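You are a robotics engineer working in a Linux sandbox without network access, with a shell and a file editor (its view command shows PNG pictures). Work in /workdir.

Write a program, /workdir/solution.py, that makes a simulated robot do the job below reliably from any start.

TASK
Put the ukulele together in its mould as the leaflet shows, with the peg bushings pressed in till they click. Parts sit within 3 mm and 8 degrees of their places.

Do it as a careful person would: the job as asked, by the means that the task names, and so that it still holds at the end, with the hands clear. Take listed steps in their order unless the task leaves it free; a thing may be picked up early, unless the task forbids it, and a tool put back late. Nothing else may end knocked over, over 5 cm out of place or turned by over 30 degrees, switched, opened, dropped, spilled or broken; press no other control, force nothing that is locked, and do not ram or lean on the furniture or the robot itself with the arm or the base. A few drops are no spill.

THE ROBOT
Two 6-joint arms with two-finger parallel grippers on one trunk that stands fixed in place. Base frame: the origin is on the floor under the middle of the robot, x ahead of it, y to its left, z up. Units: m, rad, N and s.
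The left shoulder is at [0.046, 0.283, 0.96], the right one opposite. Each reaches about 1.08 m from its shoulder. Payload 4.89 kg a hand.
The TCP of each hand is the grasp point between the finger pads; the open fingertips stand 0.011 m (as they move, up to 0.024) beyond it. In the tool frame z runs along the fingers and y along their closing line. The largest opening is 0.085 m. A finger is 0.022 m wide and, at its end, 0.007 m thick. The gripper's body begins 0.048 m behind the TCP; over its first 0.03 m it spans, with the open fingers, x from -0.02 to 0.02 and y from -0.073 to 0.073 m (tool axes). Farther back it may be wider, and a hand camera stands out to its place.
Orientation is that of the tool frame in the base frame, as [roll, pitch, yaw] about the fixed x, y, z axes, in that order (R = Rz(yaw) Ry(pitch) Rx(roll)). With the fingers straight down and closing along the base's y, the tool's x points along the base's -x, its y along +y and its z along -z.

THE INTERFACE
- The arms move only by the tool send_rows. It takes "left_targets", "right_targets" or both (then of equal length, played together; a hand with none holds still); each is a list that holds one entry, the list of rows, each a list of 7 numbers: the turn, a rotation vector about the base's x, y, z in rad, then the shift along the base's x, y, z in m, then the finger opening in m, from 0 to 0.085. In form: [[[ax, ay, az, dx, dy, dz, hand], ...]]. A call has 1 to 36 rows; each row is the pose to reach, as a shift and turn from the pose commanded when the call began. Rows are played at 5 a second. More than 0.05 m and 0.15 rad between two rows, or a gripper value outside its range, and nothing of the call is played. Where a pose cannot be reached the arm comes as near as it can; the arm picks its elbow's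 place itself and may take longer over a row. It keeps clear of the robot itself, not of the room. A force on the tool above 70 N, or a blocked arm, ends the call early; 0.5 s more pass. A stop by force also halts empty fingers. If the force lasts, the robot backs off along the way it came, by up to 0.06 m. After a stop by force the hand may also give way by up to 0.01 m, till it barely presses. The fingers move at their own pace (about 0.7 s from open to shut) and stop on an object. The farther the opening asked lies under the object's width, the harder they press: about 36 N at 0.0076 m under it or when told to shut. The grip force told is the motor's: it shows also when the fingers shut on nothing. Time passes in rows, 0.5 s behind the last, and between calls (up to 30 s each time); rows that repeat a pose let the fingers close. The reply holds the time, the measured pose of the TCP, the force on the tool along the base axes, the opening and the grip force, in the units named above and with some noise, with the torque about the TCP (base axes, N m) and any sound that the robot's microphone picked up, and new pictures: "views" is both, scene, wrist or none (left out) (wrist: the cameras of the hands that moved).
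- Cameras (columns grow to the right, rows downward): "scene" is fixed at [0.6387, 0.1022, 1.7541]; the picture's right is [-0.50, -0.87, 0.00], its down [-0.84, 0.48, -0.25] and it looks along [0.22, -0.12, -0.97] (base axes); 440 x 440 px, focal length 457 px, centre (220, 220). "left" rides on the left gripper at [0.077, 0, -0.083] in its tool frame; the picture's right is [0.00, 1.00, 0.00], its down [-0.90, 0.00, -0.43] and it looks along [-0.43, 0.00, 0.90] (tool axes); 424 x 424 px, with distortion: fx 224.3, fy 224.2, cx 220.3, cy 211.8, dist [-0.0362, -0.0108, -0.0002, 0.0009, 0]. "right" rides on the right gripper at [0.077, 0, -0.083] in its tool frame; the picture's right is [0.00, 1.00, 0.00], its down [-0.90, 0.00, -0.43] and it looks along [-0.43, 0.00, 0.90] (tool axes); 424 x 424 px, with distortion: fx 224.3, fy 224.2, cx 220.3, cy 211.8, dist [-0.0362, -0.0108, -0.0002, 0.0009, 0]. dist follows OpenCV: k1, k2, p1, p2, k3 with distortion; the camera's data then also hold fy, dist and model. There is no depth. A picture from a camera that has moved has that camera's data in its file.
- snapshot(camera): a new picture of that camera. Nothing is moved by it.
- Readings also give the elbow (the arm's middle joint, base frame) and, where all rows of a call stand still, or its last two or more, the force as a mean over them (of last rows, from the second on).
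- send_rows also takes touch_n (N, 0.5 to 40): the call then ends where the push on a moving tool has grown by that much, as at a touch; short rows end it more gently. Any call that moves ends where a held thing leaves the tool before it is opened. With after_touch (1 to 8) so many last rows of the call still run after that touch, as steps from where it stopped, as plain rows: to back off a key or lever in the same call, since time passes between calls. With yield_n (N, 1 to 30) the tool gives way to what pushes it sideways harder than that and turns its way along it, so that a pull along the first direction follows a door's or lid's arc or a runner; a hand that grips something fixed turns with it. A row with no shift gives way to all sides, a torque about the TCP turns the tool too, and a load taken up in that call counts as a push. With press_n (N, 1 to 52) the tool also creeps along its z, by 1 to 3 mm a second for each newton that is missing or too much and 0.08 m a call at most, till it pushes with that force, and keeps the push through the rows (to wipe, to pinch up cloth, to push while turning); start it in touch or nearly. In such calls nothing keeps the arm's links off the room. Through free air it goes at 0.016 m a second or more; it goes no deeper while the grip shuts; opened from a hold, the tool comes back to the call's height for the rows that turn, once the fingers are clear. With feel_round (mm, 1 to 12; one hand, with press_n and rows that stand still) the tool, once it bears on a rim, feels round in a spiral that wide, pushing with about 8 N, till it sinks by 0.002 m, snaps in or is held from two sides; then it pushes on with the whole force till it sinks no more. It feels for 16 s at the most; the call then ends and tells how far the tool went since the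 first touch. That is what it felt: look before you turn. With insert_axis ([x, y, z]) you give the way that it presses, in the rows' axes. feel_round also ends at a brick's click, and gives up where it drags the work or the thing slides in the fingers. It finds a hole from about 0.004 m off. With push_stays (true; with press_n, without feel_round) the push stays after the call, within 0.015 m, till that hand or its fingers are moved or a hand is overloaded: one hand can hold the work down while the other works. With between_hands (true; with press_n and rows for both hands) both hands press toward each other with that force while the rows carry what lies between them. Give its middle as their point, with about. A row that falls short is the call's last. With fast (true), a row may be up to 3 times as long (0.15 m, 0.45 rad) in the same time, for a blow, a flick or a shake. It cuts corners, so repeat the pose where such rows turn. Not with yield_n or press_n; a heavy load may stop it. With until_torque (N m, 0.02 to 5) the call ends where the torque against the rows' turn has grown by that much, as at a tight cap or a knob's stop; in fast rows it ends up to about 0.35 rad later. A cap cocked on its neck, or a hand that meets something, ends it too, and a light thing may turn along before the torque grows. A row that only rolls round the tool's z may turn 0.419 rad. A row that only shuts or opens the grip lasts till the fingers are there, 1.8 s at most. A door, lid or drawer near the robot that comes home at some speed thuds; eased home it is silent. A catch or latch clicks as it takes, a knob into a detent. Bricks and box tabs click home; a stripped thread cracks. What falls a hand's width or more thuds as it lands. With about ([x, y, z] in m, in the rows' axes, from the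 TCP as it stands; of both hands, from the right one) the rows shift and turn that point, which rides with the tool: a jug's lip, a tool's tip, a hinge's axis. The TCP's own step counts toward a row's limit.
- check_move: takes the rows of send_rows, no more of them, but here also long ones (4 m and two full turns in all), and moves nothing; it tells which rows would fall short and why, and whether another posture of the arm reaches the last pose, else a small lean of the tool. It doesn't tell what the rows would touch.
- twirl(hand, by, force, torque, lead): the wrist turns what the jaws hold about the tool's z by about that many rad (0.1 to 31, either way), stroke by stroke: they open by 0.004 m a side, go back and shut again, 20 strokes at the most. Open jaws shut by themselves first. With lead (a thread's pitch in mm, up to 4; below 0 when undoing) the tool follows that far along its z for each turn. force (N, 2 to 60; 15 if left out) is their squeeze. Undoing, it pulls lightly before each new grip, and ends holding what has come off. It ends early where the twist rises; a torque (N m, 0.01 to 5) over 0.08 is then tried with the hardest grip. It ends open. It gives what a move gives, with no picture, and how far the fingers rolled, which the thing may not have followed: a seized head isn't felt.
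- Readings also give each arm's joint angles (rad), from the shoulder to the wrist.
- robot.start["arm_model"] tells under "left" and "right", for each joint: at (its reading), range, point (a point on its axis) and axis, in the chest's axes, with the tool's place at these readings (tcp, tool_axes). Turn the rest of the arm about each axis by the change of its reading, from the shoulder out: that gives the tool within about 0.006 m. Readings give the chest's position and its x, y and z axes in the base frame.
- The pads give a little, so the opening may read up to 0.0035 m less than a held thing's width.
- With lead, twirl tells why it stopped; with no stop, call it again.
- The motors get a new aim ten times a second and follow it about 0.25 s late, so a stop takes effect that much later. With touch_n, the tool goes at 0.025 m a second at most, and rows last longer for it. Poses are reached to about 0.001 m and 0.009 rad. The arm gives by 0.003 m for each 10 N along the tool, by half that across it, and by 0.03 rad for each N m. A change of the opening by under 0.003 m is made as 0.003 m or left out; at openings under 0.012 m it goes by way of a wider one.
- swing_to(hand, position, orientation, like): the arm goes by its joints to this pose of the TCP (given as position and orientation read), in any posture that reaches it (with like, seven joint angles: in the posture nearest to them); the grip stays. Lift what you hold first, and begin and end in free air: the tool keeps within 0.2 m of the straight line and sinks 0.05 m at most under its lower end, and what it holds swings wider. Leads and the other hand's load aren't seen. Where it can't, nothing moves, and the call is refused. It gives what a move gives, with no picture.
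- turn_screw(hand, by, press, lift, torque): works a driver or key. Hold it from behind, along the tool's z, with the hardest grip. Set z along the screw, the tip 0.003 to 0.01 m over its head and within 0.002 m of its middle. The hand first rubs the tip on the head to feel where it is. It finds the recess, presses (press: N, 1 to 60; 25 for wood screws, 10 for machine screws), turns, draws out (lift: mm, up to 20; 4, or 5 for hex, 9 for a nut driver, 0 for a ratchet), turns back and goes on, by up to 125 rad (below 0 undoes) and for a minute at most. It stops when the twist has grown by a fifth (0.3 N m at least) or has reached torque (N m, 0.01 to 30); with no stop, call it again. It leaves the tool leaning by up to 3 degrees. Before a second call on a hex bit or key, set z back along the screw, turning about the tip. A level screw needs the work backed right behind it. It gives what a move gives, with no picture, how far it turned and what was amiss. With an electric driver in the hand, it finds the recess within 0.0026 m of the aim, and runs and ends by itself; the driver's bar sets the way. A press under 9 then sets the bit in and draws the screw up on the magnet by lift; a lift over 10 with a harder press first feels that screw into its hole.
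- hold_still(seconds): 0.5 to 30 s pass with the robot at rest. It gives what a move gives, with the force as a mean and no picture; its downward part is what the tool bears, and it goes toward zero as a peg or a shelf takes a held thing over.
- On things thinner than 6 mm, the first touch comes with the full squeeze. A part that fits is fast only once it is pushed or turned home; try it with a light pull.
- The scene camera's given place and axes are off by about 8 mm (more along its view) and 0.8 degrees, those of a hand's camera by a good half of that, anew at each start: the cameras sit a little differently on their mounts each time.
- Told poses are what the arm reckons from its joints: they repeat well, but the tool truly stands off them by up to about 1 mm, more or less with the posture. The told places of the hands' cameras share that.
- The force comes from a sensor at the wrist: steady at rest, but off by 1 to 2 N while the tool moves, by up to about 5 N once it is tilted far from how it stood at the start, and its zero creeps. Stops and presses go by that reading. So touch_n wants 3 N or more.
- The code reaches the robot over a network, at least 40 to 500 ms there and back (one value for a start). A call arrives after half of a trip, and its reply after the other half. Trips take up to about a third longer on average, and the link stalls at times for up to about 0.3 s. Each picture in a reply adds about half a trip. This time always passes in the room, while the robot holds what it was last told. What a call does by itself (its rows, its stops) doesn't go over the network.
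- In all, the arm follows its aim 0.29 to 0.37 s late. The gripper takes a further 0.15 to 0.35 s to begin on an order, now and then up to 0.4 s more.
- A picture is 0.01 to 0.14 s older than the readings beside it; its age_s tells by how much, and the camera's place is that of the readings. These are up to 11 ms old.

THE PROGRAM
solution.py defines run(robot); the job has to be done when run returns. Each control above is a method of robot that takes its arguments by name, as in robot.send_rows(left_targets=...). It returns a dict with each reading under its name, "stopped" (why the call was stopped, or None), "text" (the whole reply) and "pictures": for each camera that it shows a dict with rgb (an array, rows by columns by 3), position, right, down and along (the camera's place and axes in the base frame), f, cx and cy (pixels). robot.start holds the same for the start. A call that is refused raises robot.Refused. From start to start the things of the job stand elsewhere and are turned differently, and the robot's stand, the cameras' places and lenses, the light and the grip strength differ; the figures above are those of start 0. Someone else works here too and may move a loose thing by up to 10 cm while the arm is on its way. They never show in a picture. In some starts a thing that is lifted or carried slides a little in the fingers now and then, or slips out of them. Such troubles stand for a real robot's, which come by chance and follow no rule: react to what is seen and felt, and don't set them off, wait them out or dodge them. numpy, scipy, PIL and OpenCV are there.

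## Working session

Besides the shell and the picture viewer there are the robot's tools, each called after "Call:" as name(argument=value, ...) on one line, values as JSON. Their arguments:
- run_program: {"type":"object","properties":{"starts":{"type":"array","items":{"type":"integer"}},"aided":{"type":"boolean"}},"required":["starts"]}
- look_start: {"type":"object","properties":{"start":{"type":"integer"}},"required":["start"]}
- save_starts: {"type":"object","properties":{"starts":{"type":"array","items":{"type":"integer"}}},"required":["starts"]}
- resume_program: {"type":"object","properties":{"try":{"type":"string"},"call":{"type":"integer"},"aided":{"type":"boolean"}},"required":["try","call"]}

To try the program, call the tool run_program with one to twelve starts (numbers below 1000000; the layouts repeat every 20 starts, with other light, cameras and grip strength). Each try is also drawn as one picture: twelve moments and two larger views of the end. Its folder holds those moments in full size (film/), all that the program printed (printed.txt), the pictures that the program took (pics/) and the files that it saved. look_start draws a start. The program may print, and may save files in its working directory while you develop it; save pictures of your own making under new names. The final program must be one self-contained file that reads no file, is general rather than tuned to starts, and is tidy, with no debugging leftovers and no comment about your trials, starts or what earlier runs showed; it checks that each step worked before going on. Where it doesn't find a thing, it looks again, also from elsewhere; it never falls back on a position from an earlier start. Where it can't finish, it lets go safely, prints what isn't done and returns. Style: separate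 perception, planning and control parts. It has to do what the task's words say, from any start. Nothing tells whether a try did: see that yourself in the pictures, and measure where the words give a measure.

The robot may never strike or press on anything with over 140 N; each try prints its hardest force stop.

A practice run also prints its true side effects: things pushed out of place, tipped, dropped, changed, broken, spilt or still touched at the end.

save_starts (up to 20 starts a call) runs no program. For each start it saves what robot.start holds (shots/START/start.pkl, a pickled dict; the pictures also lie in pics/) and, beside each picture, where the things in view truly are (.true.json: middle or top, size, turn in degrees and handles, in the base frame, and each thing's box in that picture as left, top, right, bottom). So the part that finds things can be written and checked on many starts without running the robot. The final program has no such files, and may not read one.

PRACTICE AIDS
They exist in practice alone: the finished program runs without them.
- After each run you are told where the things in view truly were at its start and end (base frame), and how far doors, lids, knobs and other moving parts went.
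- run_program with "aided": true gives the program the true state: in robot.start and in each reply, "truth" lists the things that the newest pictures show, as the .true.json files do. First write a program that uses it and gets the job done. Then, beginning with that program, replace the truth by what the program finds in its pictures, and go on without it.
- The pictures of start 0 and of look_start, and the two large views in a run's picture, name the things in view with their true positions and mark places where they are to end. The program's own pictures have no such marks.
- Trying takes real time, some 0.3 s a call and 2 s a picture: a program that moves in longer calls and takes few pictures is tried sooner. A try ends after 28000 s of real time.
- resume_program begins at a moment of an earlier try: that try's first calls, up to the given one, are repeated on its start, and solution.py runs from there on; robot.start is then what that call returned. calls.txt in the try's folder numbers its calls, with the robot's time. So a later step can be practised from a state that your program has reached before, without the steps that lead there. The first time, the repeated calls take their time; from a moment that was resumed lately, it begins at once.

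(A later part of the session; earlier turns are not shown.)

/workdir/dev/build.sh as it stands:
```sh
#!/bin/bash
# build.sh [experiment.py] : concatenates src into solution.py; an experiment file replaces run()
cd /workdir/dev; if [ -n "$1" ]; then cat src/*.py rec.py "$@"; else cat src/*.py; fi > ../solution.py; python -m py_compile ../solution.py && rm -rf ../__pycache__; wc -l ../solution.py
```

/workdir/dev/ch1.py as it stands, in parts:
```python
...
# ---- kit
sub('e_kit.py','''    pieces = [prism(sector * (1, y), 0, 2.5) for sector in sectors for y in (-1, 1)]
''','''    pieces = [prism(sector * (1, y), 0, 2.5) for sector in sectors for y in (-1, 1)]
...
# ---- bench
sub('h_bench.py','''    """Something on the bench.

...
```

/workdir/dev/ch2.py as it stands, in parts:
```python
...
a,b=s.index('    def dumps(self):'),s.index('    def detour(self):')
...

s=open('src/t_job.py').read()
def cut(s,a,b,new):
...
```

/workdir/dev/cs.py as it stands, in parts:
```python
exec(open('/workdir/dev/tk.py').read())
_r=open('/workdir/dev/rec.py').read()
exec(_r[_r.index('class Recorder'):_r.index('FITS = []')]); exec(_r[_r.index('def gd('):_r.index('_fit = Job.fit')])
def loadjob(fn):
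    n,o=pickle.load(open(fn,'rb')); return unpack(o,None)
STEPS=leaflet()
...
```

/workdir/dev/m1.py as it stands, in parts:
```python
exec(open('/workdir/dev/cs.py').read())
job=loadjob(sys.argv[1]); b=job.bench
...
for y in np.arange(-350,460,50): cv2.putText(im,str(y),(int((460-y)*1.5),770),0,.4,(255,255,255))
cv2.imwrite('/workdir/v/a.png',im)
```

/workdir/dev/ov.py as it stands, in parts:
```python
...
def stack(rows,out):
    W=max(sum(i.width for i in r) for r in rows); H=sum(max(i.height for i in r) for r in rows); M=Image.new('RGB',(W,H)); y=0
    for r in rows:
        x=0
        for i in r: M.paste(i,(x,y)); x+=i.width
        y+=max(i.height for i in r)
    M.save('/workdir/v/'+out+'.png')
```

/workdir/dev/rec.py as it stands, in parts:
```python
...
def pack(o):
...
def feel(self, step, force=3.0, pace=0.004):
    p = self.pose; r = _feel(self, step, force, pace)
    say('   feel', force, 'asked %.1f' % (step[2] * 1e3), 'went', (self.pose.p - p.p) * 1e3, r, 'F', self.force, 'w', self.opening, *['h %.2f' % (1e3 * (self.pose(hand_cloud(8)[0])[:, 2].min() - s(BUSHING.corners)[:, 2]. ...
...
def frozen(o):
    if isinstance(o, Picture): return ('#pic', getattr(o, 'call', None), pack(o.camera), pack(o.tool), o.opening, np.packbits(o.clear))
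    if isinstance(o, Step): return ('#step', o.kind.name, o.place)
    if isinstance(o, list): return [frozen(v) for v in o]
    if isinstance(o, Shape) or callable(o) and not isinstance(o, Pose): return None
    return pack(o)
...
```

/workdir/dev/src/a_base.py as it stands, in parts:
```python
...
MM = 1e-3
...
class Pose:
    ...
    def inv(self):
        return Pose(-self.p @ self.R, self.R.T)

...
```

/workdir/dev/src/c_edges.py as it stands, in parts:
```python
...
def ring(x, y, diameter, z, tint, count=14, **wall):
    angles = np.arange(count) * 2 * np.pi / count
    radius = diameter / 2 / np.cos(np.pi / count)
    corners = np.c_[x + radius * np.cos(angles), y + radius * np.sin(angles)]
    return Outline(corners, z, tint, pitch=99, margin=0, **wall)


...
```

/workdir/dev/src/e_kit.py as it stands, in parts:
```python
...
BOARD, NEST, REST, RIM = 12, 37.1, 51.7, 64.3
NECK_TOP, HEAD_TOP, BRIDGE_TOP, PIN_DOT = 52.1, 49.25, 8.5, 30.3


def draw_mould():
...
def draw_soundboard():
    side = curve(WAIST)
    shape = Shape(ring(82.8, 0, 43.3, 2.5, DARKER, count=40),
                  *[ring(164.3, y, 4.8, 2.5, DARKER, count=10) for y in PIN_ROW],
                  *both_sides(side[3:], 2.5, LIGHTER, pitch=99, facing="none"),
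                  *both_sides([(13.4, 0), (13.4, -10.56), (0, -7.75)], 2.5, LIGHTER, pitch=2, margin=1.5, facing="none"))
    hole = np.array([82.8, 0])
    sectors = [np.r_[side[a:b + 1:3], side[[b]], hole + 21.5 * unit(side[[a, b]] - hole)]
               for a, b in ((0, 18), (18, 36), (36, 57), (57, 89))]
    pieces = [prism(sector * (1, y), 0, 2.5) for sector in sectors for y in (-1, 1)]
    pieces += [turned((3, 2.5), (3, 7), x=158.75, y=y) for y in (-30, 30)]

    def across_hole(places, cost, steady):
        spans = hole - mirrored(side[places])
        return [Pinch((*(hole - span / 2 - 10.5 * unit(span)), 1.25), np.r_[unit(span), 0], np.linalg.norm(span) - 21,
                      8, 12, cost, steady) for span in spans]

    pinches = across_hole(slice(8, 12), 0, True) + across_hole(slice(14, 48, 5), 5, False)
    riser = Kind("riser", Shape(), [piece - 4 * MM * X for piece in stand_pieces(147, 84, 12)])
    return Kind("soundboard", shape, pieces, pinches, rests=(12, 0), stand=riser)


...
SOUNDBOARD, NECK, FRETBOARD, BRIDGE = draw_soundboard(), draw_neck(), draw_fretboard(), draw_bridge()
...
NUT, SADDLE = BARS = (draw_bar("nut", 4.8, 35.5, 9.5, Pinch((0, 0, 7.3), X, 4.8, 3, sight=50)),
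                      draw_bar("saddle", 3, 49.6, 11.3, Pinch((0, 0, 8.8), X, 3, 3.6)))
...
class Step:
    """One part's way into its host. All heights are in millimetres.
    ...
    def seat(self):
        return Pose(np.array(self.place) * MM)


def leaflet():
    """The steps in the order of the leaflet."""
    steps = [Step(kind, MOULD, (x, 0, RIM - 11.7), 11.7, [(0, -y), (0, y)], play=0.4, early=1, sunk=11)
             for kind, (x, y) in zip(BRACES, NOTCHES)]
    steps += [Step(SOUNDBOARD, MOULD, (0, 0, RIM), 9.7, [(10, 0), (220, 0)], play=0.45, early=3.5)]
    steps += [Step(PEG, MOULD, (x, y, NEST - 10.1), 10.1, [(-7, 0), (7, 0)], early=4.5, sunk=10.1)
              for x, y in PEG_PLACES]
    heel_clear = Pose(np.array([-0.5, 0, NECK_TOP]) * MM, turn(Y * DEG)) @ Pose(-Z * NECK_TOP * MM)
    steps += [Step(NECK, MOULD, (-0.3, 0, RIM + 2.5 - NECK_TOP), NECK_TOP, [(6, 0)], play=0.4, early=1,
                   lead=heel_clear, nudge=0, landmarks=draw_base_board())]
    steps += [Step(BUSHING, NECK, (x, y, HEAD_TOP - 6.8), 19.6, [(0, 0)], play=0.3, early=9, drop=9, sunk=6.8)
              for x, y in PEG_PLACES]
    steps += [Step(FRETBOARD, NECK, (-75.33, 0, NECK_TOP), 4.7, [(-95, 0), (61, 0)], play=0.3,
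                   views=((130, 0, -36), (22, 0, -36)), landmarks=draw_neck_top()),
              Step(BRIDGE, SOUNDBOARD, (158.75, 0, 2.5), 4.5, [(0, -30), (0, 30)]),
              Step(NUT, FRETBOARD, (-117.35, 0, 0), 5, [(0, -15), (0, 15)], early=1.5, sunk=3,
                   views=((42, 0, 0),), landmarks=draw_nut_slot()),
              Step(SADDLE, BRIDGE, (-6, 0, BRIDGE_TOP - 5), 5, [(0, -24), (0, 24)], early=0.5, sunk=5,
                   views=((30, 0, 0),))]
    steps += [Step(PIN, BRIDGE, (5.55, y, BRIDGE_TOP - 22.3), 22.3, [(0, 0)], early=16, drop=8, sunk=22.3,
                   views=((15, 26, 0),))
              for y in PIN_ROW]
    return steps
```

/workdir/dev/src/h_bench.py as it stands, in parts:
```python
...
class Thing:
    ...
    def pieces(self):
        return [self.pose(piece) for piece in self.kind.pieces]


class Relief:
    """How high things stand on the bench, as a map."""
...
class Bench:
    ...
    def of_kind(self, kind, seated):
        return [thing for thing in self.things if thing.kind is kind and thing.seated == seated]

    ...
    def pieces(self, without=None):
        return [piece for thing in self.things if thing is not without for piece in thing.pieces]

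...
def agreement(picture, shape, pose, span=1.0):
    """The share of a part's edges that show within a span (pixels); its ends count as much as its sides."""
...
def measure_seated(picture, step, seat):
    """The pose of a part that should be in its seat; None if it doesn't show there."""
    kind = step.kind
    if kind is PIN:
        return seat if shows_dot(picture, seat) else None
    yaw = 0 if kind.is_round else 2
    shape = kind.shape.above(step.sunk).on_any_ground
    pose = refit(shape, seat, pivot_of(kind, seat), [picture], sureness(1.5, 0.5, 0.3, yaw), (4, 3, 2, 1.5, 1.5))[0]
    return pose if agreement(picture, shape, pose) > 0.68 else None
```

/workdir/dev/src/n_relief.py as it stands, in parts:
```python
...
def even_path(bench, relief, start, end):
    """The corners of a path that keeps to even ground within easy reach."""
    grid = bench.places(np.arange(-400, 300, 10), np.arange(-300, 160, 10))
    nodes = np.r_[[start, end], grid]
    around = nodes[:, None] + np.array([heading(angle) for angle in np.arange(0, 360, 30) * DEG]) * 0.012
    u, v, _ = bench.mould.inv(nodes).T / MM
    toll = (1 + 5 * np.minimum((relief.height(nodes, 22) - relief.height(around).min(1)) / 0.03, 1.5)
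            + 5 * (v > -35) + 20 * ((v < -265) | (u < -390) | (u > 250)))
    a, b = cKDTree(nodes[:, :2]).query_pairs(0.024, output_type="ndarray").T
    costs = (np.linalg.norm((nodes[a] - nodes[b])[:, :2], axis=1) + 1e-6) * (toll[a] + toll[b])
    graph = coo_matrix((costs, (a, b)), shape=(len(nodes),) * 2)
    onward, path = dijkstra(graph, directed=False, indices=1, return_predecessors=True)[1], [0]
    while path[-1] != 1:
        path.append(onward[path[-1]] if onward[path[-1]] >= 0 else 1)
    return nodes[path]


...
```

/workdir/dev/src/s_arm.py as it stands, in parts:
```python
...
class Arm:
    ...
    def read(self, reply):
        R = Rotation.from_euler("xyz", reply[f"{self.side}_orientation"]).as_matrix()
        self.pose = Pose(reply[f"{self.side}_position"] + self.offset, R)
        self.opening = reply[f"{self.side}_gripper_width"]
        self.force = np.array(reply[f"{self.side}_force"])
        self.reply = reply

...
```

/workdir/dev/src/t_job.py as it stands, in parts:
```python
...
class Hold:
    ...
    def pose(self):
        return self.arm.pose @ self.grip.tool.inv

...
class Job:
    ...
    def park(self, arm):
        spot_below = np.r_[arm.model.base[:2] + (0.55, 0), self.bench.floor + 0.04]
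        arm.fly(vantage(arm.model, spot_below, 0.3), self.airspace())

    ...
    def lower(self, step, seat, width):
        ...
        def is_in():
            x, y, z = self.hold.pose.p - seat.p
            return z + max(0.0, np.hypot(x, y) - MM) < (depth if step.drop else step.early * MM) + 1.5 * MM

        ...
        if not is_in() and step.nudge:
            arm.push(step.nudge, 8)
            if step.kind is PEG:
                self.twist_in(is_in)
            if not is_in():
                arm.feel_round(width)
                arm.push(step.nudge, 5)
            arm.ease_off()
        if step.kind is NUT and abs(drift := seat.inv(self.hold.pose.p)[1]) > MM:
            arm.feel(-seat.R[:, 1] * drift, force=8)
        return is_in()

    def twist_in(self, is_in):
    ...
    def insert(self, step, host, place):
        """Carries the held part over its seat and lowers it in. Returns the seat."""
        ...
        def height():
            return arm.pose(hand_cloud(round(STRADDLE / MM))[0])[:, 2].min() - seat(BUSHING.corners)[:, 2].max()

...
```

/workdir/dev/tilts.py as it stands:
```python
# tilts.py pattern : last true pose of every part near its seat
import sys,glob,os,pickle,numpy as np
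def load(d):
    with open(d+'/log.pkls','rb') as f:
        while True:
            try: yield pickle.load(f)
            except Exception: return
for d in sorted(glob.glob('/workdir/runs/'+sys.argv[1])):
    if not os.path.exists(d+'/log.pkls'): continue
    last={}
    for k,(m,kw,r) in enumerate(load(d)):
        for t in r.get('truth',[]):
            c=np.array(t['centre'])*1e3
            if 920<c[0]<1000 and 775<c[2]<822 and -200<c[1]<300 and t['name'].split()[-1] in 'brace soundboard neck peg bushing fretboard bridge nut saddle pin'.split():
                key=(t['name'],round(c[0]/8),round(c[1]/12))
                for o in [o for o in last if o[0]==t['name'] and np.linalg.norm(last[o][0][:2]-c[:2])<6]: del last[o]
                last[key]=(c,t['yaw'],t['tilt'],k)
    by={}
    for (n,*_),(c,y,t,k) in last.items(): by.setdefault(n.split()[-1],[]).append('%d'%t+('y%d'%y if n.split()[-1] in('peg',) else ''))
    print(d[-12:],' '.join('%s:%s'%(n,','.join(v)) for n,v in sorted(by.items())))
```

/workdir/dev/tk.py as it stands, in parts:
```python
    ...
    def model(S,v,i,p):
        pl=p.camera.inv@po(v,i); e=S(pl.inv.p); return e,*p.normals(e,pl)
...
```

```bash
cd /workdir/dev; python - <<'E'
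import sys; sys.path.insert(0,'/workdir/dev'); from ed import sub
sub('t_job.py','''        if step.kind is NUT and abs(drift := seat.inv(self.hold.pose.p)[1]) > MM:
            arm.feel(-seat.R[:, 1] * drift, force=8)
        return is_in()
''','''        if step.kind is NUT and is_in():
            self.snug_up(seat)
        return is_in()

    def snug_up(self, seat):
        """Moves the nut off the ridge behind its slot, up against the fretboard's end and down along it."""
        arm = self.hold.arm
        if abs(drift := seat.inv(self.hold.pose.p)[1]) > MM:
            arm.feel(-seat.R[:, 1] * drift, force=8)
        arm.feel(self.bench.mould.R[:, 0] * 4 * MM, force=5, pace=0.6 * MM)
        arm.feel(-Z * 4 * MM, force=6, pace=MM)
''')
sub('t_job.py','''spot_below = np.r_[arm.model.base[:2] + (0.55, 0), self.bench.floor + 0.04]''','''spot_below = np.r_[arm.model.base[:2] * (1, 1.35) + (0.5, 0), self.bench.floor + 0.1]''')
sub('h_bench.py','''    return pose if agreement(picture, shape, pose) > 0.68 else None''','''    return pose if agreement(picture, shape, pose) > (0.8 if kind is NUT else 0.68) else None''')
sub('e_kit.py','''Step(NUT, FRETBOARD, (-117.35, 0, 0), 5,''','''Step(NUT, FRETBOARD, (-117.7, 0, 0), 5,''')
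sub('/workdir/dev/rec.py','''    if isinstance(o, Step): return''','''    if isinstance(o, Bench): return ('#obj', 'Bench', {k: pack([] if k == 'album' else v) for k, v in o.__dict__.items() if k != 'tries'})
    if isinstance(o, Step): return''')
E
cat m1.py; cat > paths.py <<'E'
exec(open('/workdir/dev/cs.py').read())
run=sys.argv[1]; tiles=[]
for ks in ((0,1),(3,4,5,6),(8,9,10,11),(13,14,15),(16,17,18,19)):
    im=None
    for k in ks:
        job=loadjob('/workdir/runs/%s/state%02d.pkl'%(run.replace('_','_start'),k)); b=job.bench; step=STEPS[k]
        host=b.of_kind(step.host,True)[0]; thing=b.of_kind(step.kind,False)[0]
        relief=Relief(b.floor,b.pieces(without=thing)+[b.mould(p) for p in b.CLUTTER])
        xs,ys=np.arange(640,1120)*1e-3,np.arange(-300,440)*1e-3
        if im is None:
            H=relief.height(np.stack(np.meshgrid(xs,ys),-1))-b.floor
            im=cv2.applyColorMap(np.uint8(np.clip(H/.08,0,1)*255),cv2.COLORMAP_BONE)
        P=even_path(b,relief,thing.middle,(host.pose@step.seat).p-X*.02)
        cv2.polylines(im,[np.int32(P[:,:2]*1e3-(640,-300))],False,(0,200,255),1)
    tiles.append(cv2.resize(im[::-1],None,fx=.66,fy=.66,interpolation=cv2.INTER_AREA))
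cv2.imwrite('/workdir/v/a.png',np.hstack(tiles))
E
python paths.py 046_223
```

```text
exec(open('/workdir/dev/cs.py').read())
job=loadjob(sys.argv[1]); b=job.bench
r=b.relief()
xs,ys=np.arange(.62,1.14,.001),np.arange(.46,-.36,-.001)
P=np.stack(np.meshgrid(ys,xs[::-1]),-1)[...,::-1]
h=(r.height(P)-b.floor)/MM
im=cv2.applyColorMap(np.uint8(np.clip(h*3.3,0,255)),cv2.COLORMAP_TURBO)
im=cv2.resize(im,None,fx=1.5,fy=1.5,interpolation=cv2.INTER_NEAREST)
for x in np.arange(650,1140,50): cv2.putText(im,str(x),(0,int((1139-x)*1.5)),0,.4,(255,255,255))
for y in np.arange(-350,460,50): cv2.putText(im,str(y),(int((460-y)*1.5),770),0,.4,(255,255,255))
cv2.imwrite('/workdir/v/a.png',im)
```

View /workdir/v/a.png

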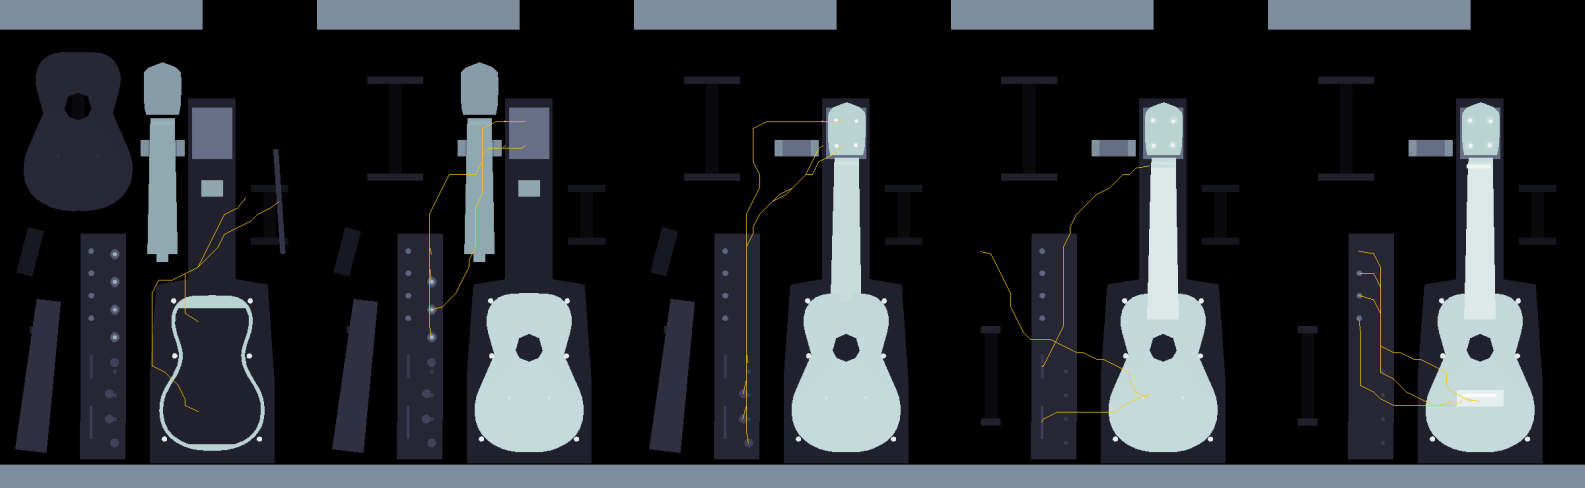

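```bash
cd /workdir/dev; python - <<'E'
import sys; sys.path.insert(0,'/workdir/dev'); from ed import sub
sub('n_relief.py','''            + 5 * (v > -35) + 20 * ((v < -265) | (u < -390) | (u > 250)))''','''            + 15 * (relief.height(nodes, 15) > bench.floor + 0.04)
            + 5 * (v > -35) + 20 * ((v < -265) | (u < -390) | (u > 250)))''')
sub('n_relief.py','''keeps to even ground within easy reach''','''keeps to low, even ground within easy reach''')
E
python paths.py 046_223
```

```text
(no output)
```

View /workdir/v/a.png

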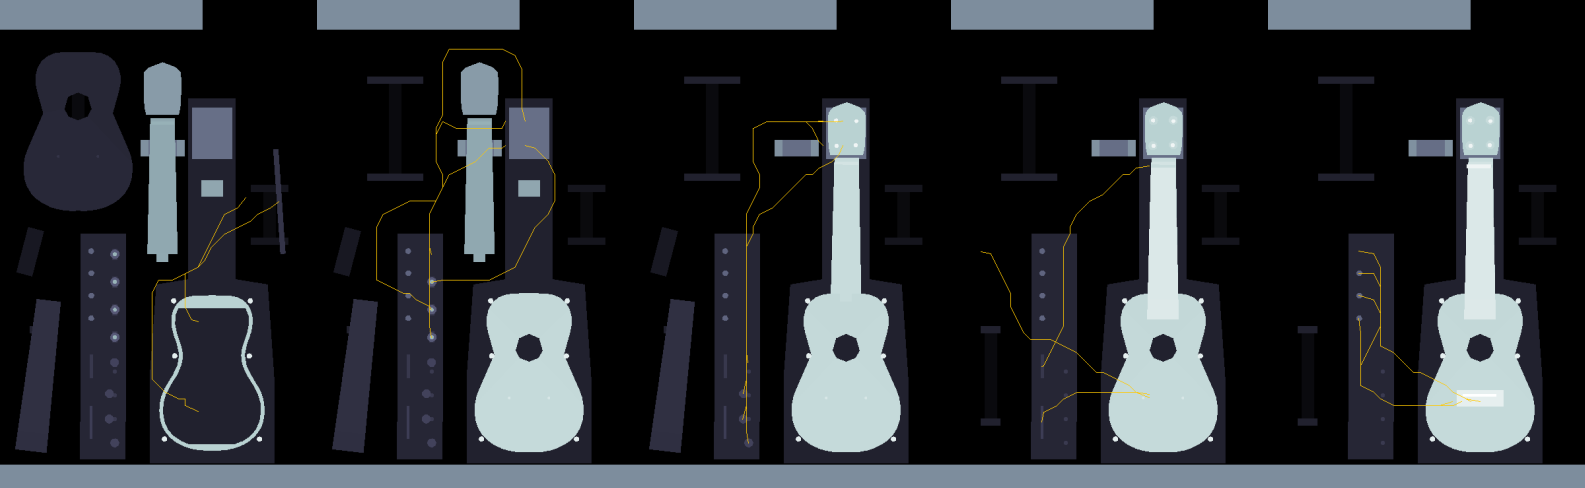

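```bash
cd /workdir/dev; python - <<'E'
import sys; sys.path.insert(0,'/workdir/dev'); from ed import sub
sub('n_relief.py','''            + 15 * (relief.height(nodes, 15) > bench.floor + 0.04)
            + 5 * (v > -35) + 20 * ((v < -265) | (u < -390) | (u > 250)))''','''            + 20 * (relief.height(nodes, 15) > bench.floor + 0.04) + 8 * (relief.height(nodes, 28) > bench.floor + 0.04)
            + 7 * (v > -35) + 20 * ((v < -265) | (u < -390) | (u > 250) | (np.hypot(u - SOUND_HOLE, v) < 75)))''')
sub('e_kit.py','''NECK_TOP, HEAD_TOP, BRIDGE_TOP, PIN_DOT = 52.1, 49.25, 8.5, 30.3
''','''NECK_TOP, HEAD_TOP, BRIDGE_TOP, PIN_DOT = 52.1, 49.25, 8.5, 30.3
SOUND_HOLE = 82.8
''')
sub('e_kit.py','ring(82.8, 0, 43.3','ring(SOUND_HOLE, 0, 43.3')
sub('e_kit.py','np.array([82.8, 0])','np.array([SOUND_HOLE, 0])')
E
python paths.py 046_223
```

```text
(no output)
```

View /workdir/v/a.png

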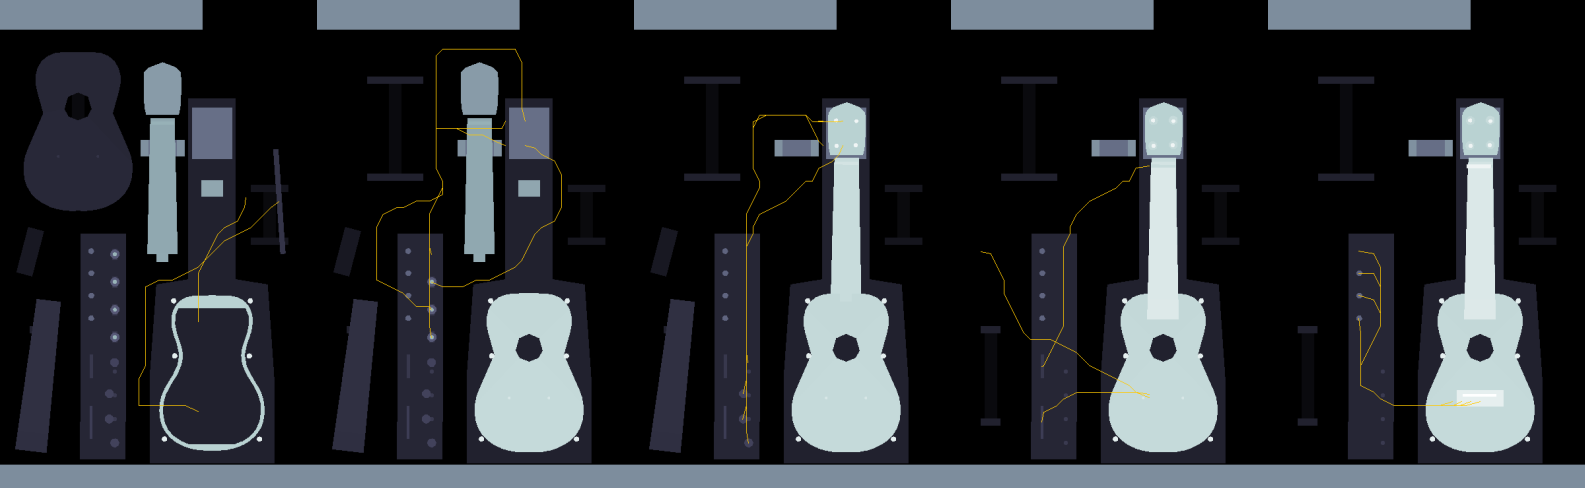

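```bash
cd /workdir/dev; sed -i 's/P=even_path(b,relief,thing.middle,(host.pose@step.seat).p-X\*.02)/P=even_path(b,relief,thing.middle,(host.pose@step.seat).p+((-.006,.021,0) if step.kind is PEG else (-.02,0,0)))/' paths.py; sed -i 's/+ 7 \* (v > -35)/+ 10 * (v > -35)/' src/n_relief.py; python paths.py 046_224
```

```text
(no output)
```

View /workdir/v/a.png

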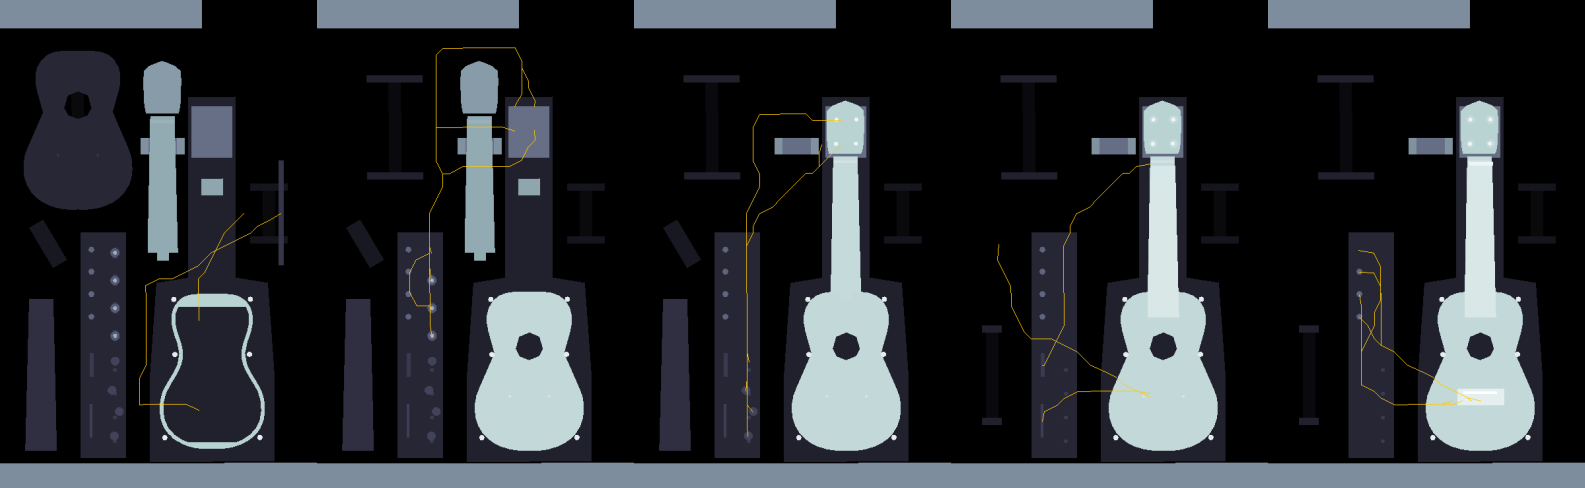

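```bash
cd /workdir/dev; sed -i '1s/.*/STATE = None; FIRST = 0; LAST = 20; DROPS = 0.0; LIMIT = 3000/; 2s/.*/PATIENCE = 10; ROUNDS = 22/' x3.py; ./build.sh x3.py; python -c "import ast;ast.parse(open('/workdir/solution.py').read())"
```

```text
3213 ../solution.py
```

Call:
run_program(starts=[225,226,227,228,229,230,231,232], aided=true)

```text
start 225: the program ran to its end; ended at 1326 s after 540 calls; force stops 0; side effects: none; picture: runs/047_start225/film.png
truly, at the start (base frame, m): short brace middle [1.012, 0.125, 0.746], turned -3.0 degrees; long brace middle [1.062, 0.136, 0.754], turned -1.0 degrees; soundboard middle [0.757, 0.241, 0.756], turned -90.0 degrees; ukulele neck middle [0.885, 0.194, 0.768], turned -90.0 degrees; fretboard middle [0.701, -0.131, 0.754], turned -90.0 degrees; bridge middle [0.733, 0.066, 0.744], turned -20.0 degrees; tuning peg middle [0.813, 0.055, 0.769], turned -90.0 degrees; bridge pin middle [0.777, 0.06, 0.759], turned -90.0 degrees; tuning peg middle [0.813, 0.013, 0.769], turned -90.0 degrees; bridge pin middle [0.777, 0.026, 0.759], turned -90.0 degrees; tuning peg middle [0.813, -0.029, 0.769], turned -90.0 degrees; tuning peg middle [0.813, -0.071, 0.769], turned -90.0 degrees; string nut middle [0.777, -0.115, 0.756], turned 0.0 degrees; saddle middle [0.777, -0.2, 0.756], turned 0.0 degrees; peg bushing middle [0.802, -0.166, 0.759], turned -93.0 degrees; peg bushing middle [0.823, -0.202, 0.759], turned -92.0 degrees
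truly, at the end (base frame, m): soundboard middle [0.961, -0.124, 0.808], turned -89.0 degrees; ukulele neck middle [0.96, 0.134, 0.783], turned -90.0 degrees; fretboard middle [0.96, 0.071, 0.809], turned -90.0 degrees; bridge middle [0.961, -0.163, 0.811], turned -89.0 degrees; tuning peg middle [0.975, 0.257, 0.791], turned -90.0 degrees; bridge pin middle [0.982, -0.168, 0.808], turned -115.0 degrees; tuning peg middle [0.945, 0.257, 0.791], turned -90.0 degrees; bridge pin middle [0.968, -0.168, 0.808], turned -108.0 degrees; tuning peg middle [0.975, 0.22, 0.791], turned -90.0 degrees; bridge pin middle [0.94, -0.168, 0.808], turned -107.0 degrees; tuning peg middle [0.945, 0.22, 0.791], turned -91.0 degrees; bridge pin middle [0.954, -0.169, 0.808], turned -104.0 degrees; string nut middle [0.961, 0.188, 0.811], turned 90.0 degrees; saddle middle [0.961, -0.157, 0.816], turned 91.0 degrees; peg bushing middle [0.975, 0.257, 0.802], turned -43.0 degrees; peg bushing middle [0.945, 0.257, 0.802], turned -22.0 degrees
failed []

start 226: the program ran to its end; ended at 1356 s after 546 calls; force stops 0; side effects: none; picture: runs/047_start226/film.png
truly, at the start (base frame, m): short brace middle [1.007, 0.163, 0.746], turned -7.0 degrees; long brace middle [1.068, 0.146, 0.754], turned 1.0 degrees; soundboard middle [0.757, 0.241, 0.756], turned -90.0 degrees; ukulele neck middle [0.885, 0.194, 0.768], turned -90.0 degrees; fretboard middle [0.701, -0.131, 0.754], turned -90.0 degrees; bridge middle [0.683, 0.065, 0.744], turned 5.0 degrees; tuning peg middle [0.813, 0.055, 0.769], turned -90.0 degrees; tuning peg middle [0.813, 0.013, 0.769], turned -90.0 degrees; tuning peg middle [0.813, -0.029, 0.769], turned -90.0 degrees; tuning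 peg middle [0.813, -0.071, 0.769], turned -90.0 degrees; string nut middle [0.777, -0.115, 0.756], turned 0.0 degrees; saddle middle [0.777, -0.2, 0.756], turned 0.0 degrees; green plug middle [0.715, -0.308, 0.746], turned 90.0 degrees; dome knob middle [0.697, 0.414, 0.749], turned -90.0 degrees; green plug middle [0.715, -0.352, 0.746], turned 90.0 degrees; orange plug middle [0.715, -0.398, 0.746], turned 90.0 degrees
truly, at the end (base frame, m): soundboard middle [0.961, -0.124, 0.808], turned -89.0 degrees; ukulele neck middle [0.96, 0.134, 0.783], turned -90.0 degrees; fretboard middle [0.96, 0.071, 0.809], turned -90.0 degrees; bridge middle [0.962, -0.162, 0.811], turned -89.0 degrees; tuning peg middle [0.975, 0.257, 0.791], turned -90.0 degrees; bridge pin middle [0.969, -0.167, 0.808], turned -104.0 degrees; tuning peg middle [0.945, 0.257, 0.791], turned -90.0 degrees; bridge pin middle [0.955, -0.168, 0.808], turned -119.0 degrees; tuning peg middle [0.975, 0.22, 0.791], turned -90.0 degrees; bridge pin middle [0.941, -0.168, 0.808], turned -107.0 degrees; tuning peg middle [0.945, 0.22, 0.791], turned -90.0 degrees; bridge pin middle [0.983, -0.167, 0.808], turned -90.0 degrees; string nut middle [0.961, 0.188, 0.811], turned 90.0 degrees; saddle middle [0.962, -0.156, 0.816], turned 91.0 degrees; peg bushing middle [0.946, 0.257, 0.802], turned -37.0 degrees; peg bushing middle [0.976, 0.257, 0.802], turned -65.0 degrees
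failed []

start 227: the program ran to its end; ended at 1397 s after 551 calls; force stops 0; side effects: none; picture: runs/047_start227/film.png
truly, at the start (base frame, m): short brace middle [1.011, 0.162, 0.746], turned 5.0 degrees; long brace middle [1.074, 0.122, 0.751], turned -9.0 degrees; soundboard middle [0.752, 0.241, 0.756], turned -92.0 degrees; ukulele neck middle [0.885, 0.194, 0.768], turned -90.0 degrees; fretboard middle [0.701, -0.131, 0.754], turned -90.0 degrees; bridge middle [0.685, 0.051, 0.744], turned 0.0 degrees; tuning peg middle [0.813, 0.055, 0.769], turned -90.0 degrees; bridge pin middle [0.777, 0.06, 0.759], turned -90.0 degrees; tuning peg middle [0.813, 0.013, 0.769], turned -90.0 degrees; bridge pin middle [0.777, 0.026, 0.759], turned -90.0 degrees; tuning peg middle [0.813, -0.029, 0.769], turned -90.0 degrees; bridge pin middle [0.777, -0.008, 0.759], turned -90.0 degrees; tuning peg middle [0.813, -0.071, 0.769], turned -90.0 degrees; bridge pin middle [0.777, -0.042, 0.759], turned -90.0 degrees; string nut middle [0.777, -0.115, 0.756], turned 0.0 degrees; saddle middle [0.777, -0.2, 0.756], turned 0.0 degrees
truly, at the end (base frame, m): soundboard middle [0.96, -0.126, 0.808], turned -90.0 degrees; ukulele neck middle [0.96, 0.133, 0.783], turned -90.0 degrees; fretboard middle [0.96, 0.071, 0.809], turned -90.0 degrees; bridge middle [0.96, -0.165, 0.811], turned -90.0 degrees; tuning peg middle [0.945, 0.257, 0.791], turned -90.0 degrees; bridge pin middle [0.981, -0.17, 0.808], turned -107.0 degrees; tuning peg middle [0.975, 0.257, 0.791], turned -90.0 degrees; bridge pin middle [0.967, -0.17, 0.808], turned -88.0 degrees; tuning peg middle [0.945, 0.22, 0.791], turned -90.0 degrees; bridge pin middle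 [0.939, -0.17, 0.808], turned -102.0 degrees; tuning peg middle [0.975, 0.22, 0.791], turned -90.0 degrees; bridge pin middle [0.953, -0.17, 0.808], turned -96.0 degrees; string nut middle [0.96, 0.188, 0.811], turned 90.0 degrees; saddle middle [0.959, -0.159, 0.816], turned 90.0 degrees; peg bushing middle [0.975, 0.219, 0.802], turned -29.0 degrees; peg bushing middle [0.975, 0.256, 0.802], turned -62.0 degrees
failed []

start 228: the program ran to its end; ended at 1324 s after 527 calls; force stops 0; side effects: none; picture: runs/047_start228/film.png
truly, at the start (base frame, m): short brace middle [1.019, 0.175, 0.746], turned -16.0 degrees; long brace middle [1.071, 0.112, 0.754], turned 9.0 degrees; soundboard middle [0.757, 0.241, 0.756], turned -90.0 degrees; ukulele neck middle [0.885, 0.194, 0.768], turned -90.0 degrees; fretboard middle [0.701, -0.131, 0.754], turned -90.0 degrees; bridge middle [0.724, 0.039, 0.744], turned 2.0 degrees; tuning peg middle [0.813, 0.055, 0.769], turned -90.0 degrees; bridge pin middle [0.777, 0.06, 0.759], turned -90.0 degrees; tuning peg middle [0.813, 0.013, 0.769], turned -90.0 degrees; bridge pin middle [0.777, 0.026, 0.759], turned -90.0 degrees; tuning peg middle [0.813, -0.029, 0.769], turned -90.0 degrees; bridge pin middle [0.777, -0.008, 0.759], turned -90.0 degrees; tuning peg middle [0.813, -0.071, 0.769], turned -90.0 degrees; bridge pin middle [0.777, -0.042, 0.759], turned -90.0 degrees; string nut middle [0.777, -0.115, 0.756], turned 0.0 degrees; saddle middle [0.777, -0.2, 0.756], turned 0.0 degrees
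truly, at the end (base frame, m): soundboard middle [0.961, -0.125, 0.808], turned -89.0 degrees; ukulele neck middle [0.96, 0.133, 0.783], turned -90.0 degrees; fretboard middle [0.96, 0.071, 0.809], turned -90.0 degrees; bridge middle [0.962, -0.163, 0.811], turned -89.0 degrees; tuning peg middle [0.975, 0.256, 0.791], turned -90.0 degrees; tuning peg middle [0.946, 0.219, 0.791], turned -90.0 degrees; tuning peg middle [0.975, 0.219, 0.791], turned -90.0 degrees; tuning peg middle [0.946, 0.257, 0.791], turned -90.0 degrees; string nut middle [0.961, 0.188, 0.811], turned 90.0 degrees; saddle middle [0.962, -0.157, 0.816], turned 92.0 degrees; peg bushing middle [0.946, 0.256, 0.802], turned -57.0 degrees; peg bushing middle [0.976, 0.256, 0.802], turned -77.0 degrees; peg bushing middle [0.976, 0.219, 0.802], turned -59.0 degrees; peg bushing middle [0.946, 0.219, 0.802], turned -65.0 degrees; white plug middle [0.715, -0.532, 0.746], turned 90.0 degrees; white plug middle [0.715, -0.488, 0.746], turned 90.0 degrees
failed []

start 229: the program ran to its end; ended at 1120 s after 465 calls; force stops 0; side effects: none; picture: runs/047_start229/film.png
truly, at the start (base frame, m): short brace middle [1.029, 0.115, 0.754], turned 0.0 degrees; long brace middle [1.074, 0.12, 0.754], turned 1.0 degrees; soundboard middle [0.757, 0.241, 0.756], turned -90.0 degrees; ukulele neck middle [0.885, 0.194, 0.768], turned -90.0 degrees; fretboard middle [0.701, -0.131, 0.754], turned -90.0 degrees; bridge middle [0.686, 0.055, 0.744], turned -10.0 degrees; tuning peg middle [0.813, 0.055, 0.769], turned -90.0 degrees; bridge pin middle [0.777, 0.06, 0.759], turned -90.0 degrees; tuning peg middle [0.813, 0.013, 0.769], turned -90.0 degrees; tuning peg middle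 [0.813, -0.029, 0.769], turned -90.0 degrees; tuning peg middle [0.813, -0.071, 0.769], turned -90.0 degrees; string nut middle [0.777, -0.115, 0.756], turned 0.0 degrees; saddle middle [0.777, -0.2, 0.756], turned 0.0 degrees; peg bushing middle [0.821, -0.127, 0.759], turned -90.0 degrees; peg bushing middle [0.82, -0.157, 0.759], turned -93.0 degrees; peg bushing middle [0.817, -0.201, 0.759], turned -88.0 degrees
truly, at the end (base frame, m): soundboard middle [0.96, -0.124, 0.808], turned -90.0 degrees; ukulele neck middle [0.96, 0.134, 0.783], turned -90.0 degrees; fretboard middle [0.96, 0.071, 0.809], turned -90.0 degrees; bridge middle [0.96, -0.162, 0.811], turned -90.0 degrees; tuning peg middle [0.976, 0.256, 0.791], turned -90.0 degrees; tuning peg middle [0.976, 0.219, 0.791], turned -90.0 degrees; tuning peg middle [0.946, 0.219, 0.791], turned -90.0 degrees; tuning peg middle [0.946, 0.257, 0.791], turned -90.0 degrees; string nut middle [0.96, 0.188, 0.811], turned 90.0 degrees; peg bushing middle [0.976, 0.257, 0.802], turned -56.0 degrees; peg bushing middle [0.946, 0.257, 0.802], turned -169.0 degrees; peg bushing middle [0.975, 0.22, 0.802], turned -64.0 degrees; peg bushing middle [0.945, 0.22, 0.802], turned -61.0 degrees; white plug middle [0.715, -0.532, 0.746], turned 90.0 degrees; white plug middle [0.715, -0.488, 0.746], turned 90.0 degrees; purple plug middle [0.715, -0.577, 0.746], turned 90.0 degrees
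failed []

start 230: the program ran to its end; ended at 1219 s after 481 calls; force stops 0; side effects: none; picture: runs/047_start230/film.png
truly, at the start (base frame, m): short brace middle [1.006, 0.14, 0.746], turned 5.0 degrees; long brace middle [1.059, 0.092, 0.754], turned 2.0 degrees; soundboard middle [0.757, 0.241, 0.756], turned -90.0 degrees; ukulele neck middle [0.885, 0.194, 0.768], turned -90.0 degrees; fretboard middle [0.711, -0.128, 0.754], turned -95.0 degrees; bridge middle [0.725, 0.062, 0.744], turned 0.0 degrees; tuning peg middle [0.813, 0.055, 0.769], turned -90.0 degrees; tuning peg middle [0.813, 0.013, 0.769], turned -90.0 degrees; string nut middle [0.777, -0.115, 0.756], turned 0.0 degrees; saddle middle [0.777, -0.2, 0.756], turned 0.0 degrees; green plug middle [0.715, -0.308, 0.746], turned 90.0 degrees; green plug middle [0.715, -0.352, 0.746], turned 90.0 degrees; orange plug middle [0.715, -0.398, 0.746], turned 90.0 degrees; orange plug middle [0.715, -0.442, 0.746], turned 90.0 degrees; green patch lead middle [0.828, -0.331, 0.743]; white plug middle [0.715, -0.488, 0.746], turned 90.0 degrees
truly, at the end (base frame, m): soundboard middle [0.961, -0.124, 0.808], turned -89.0 degrees; ukulele neck middle [0.96, 0.134, 0.783], turned -90.0 degrees; fretboard middle [0.96, 0.072, 0.809], turned -90.0 degrees; bridge middle [0.962, -0.162, 0.811], turned -89.0 degrees; tuning peg middle [0.975, 0.257, 0.791], turned -90.0 degrees; bridge pin middle [0.984, -0.167, 0.808], turned -103.0 degrees; tuning peg middle [0.945, 0.257, 0.791], turned -90.0 degrees; bridge pin middle [0.942, -0.168, 0.808], turned -104.0 degrees; tuning peg middle [0.945, 0.22, 0.791], turned -90.0 degrees; bridge pin middle [0.955, -0.168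, 0.808], turned -104.0 degrees; tuning peg middle [0.975, 0.22, 0.791], turned -90.0 degrees; bridge pin middle [0.97, -0.168, 0.808], turned -70.0 degrees; string nut middle [0.961, 0.189, 0.811], turned 89.0 degrees; saddle middle [0.963, -0.156, 0.816], turned 91.0 degrees; peg bushing middle [0.976, 0.257, 0.802], turned -74.0 degrees; peg bushing middle [0.946, 0.257, 0.802], turned -44.0 degrees
failed []

start 231: the program ran to its end; ended at 1221 s after 508 calls; force stops 0; side effects: none; picture: runs/047_start231/film.png
truly, at the start (base frame, m): short brace middle [1.023, 0.144, 0.753], turned -6.0 degrees; long brace middle [1.08, 0.134, 0.746], turned -1.0 degrees; soundboard middle [0.757, 0.241, 0.756], turned -90.0 degrees; ukulele neck middle [0.885, 0.194, 0.768], turned -90.0 degrees; fretboard middle [0.701, -0.131, 0.754], turned -90.0 degrees; bridge middle [0.679, 0.044, 0.744], turned 21.0 degrees; tuning peg middle [0.813, 0.055, 0.769], turned -90.0 degrees; tuning peg middle [0.813, 0.013, 0.769], turned -90.0 degrees; tuning peg middle [0.813, -0.029, 0.769], turned -90.0 degrees; tuning peg middle [0.813, -0.071, 0.769], turned -90.0 degrees; string nut middle [0.777, -0.115, 0.756], turned 0.0 degrees; saddle middle [0.777, -0.2, 0.756], turned 0.0 degrees; peg bushing middle [0.803, -0.12, 0.759], turned -96.0 degrees; peg bushing middle [0.813, -0.195, 0.759], turned -90.0 degrees; peg bushing middle [0.813, -0.231, 0.759], turned -90.0 degrees; green plug middle [0.715, -0.308, 0.746], turned 90.0 degrees
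truly, at the end (base frame, m): soundboard middle [0.961, -0.125, 0.808], turned -89.0 degrees; ukulele neck middle [0.96, 0.133, 0.783], turned -90.0 degrees; fretboard middle [0.96, 0.07, 0.809], turned -90.0 degrees; bridge middle [0.961, -0.162, 0.811], turned -89.0 degrees; tuning peg middle [0.975, 0.257, 0.791], turned -90.0 degrees; tuning peg middle [0.945, 0.257, 0.791], turned -89.0 degrees; tuning peg middle [0.945, 0.22, 0.791], turned -90.0 degrees; tuning peg middle [0.975, 0.22, 0.791], turned -90.0 degrees; string nut middle [0.959, 0.188, 0.811], turned 90.0 degrees; saddle middle [0.962, -0.155, 0.818], turned 91.0 degrees; peg bushing middle [0.975, 0.256, 0.802], turned -91.0 degrees; peg bushing middle [0.945, 0.256, 0.802], turned -30.0 degrees; peg bushing middle [0.975, 0.219, 0.802], turned -93.0 degrees; peg bushing middle [0.945, 0.219, 0.802], turned -79.0 degrees; knurled nut middle [0.691, 0.522, 0.755], turned -90.0 degrees; white plug middle [0.715, -0.532, 0.746], turned 90.0 degrees
failed []

start 232: the program ran to its end; ended at 1102 s after 502 calls; force stops 0; side effects: none; picture: runs/047_start232/film.png
truly, at the start (base frame, m): short brace middle [1.022, 0.141, 0.753], turned -6.0 degrees; long brace middle [1.08, 0.168, 0.746], turned 16.0 degrees; soundboard middle [0.757, 0.241, 0.756], turned -90.0 degrees; ukulele neck middle [0.885, 0.194, 0.768], turned -90.0 degrees; fretboard middle [0.71, -0.125, 0.754], turned -95.0 degrees; bridge middle [0.68, 0.066, 0.744], turned -23.0 degrees; tuning peg middle [0.813, 0.055, 0.769], turned -90.0 degrees; tuning peg middle [0.813, 0.013, 0.769], turned -90.0 degrees; tuning peg middle [0.813, -0.029, 0.769], turned -90.0 degrees; string nut middle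 [0.777, -0.115, 0.756], turned 0.0 degrees; saddle middle [0.777, -0.2, 0.756], turned 0.0 degrees; peg bushing middle [0.813, -0.123, 0.759], turned -90.0 degrees; green plug middle [0.715, -0.308, 0.746], turned 90.0 degrees; green plug middle [0.715, -0.352, 0.746], turned 90.0 degrees; orange plug middle [0.715, -0.398, 0.746], turned 90.0 degrees; orange plug middle [0.715, -0.442, 0.746], turned 90.0 degrees
truly, at the end (base frame, m): soundboard middle [0.96, -0.124, 0.808], turned -90.0 degrees; ukulele neck middle [0.96, 0.134, 0.783], turned -90.0 degrees; fretboard middle [0.96, 0.071, 0.809], turned -90.0 degrees; bridge middle [0.959, -0.162, 0.811], turned -90.0 degrees; tuning peg middle [0.946, 0.219, 0.791], turned -90.0 degrees; bridge pin middle [0.938, -0.167, 0.808], turned -121.0 degrees; tuning peg middle [0.946, 0.257, 0.791], turned -90.0 degrees; bridge pin middle [0.952, -0.167, 0.808], turned -120.0 degrees; tuning peg middle [0.975, 0.22, 0.791], turned -90.0 degrees; bridge pin middle [0.966, -0.167, 0.808], turned -89.0 degrees; tuning peg middle [0.976, 0.257, 0.791], turned -90.0 degrees; bridge pin middle [0.98, -0.167, 0.808], turned -90.0 degrees; string nut middle [0.96, 0.188, 0.811], turned 90.0 degrees; peg bushing middle [0.945, 0.257, 0.802], turned -63.0 degrees; peg bushing middle [0.975, 0.219, 0.802], turned -64.0 degrees; peg bushing middle [0.975, 0.256, 0.802], turned -79.0 degrees
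failed []
```

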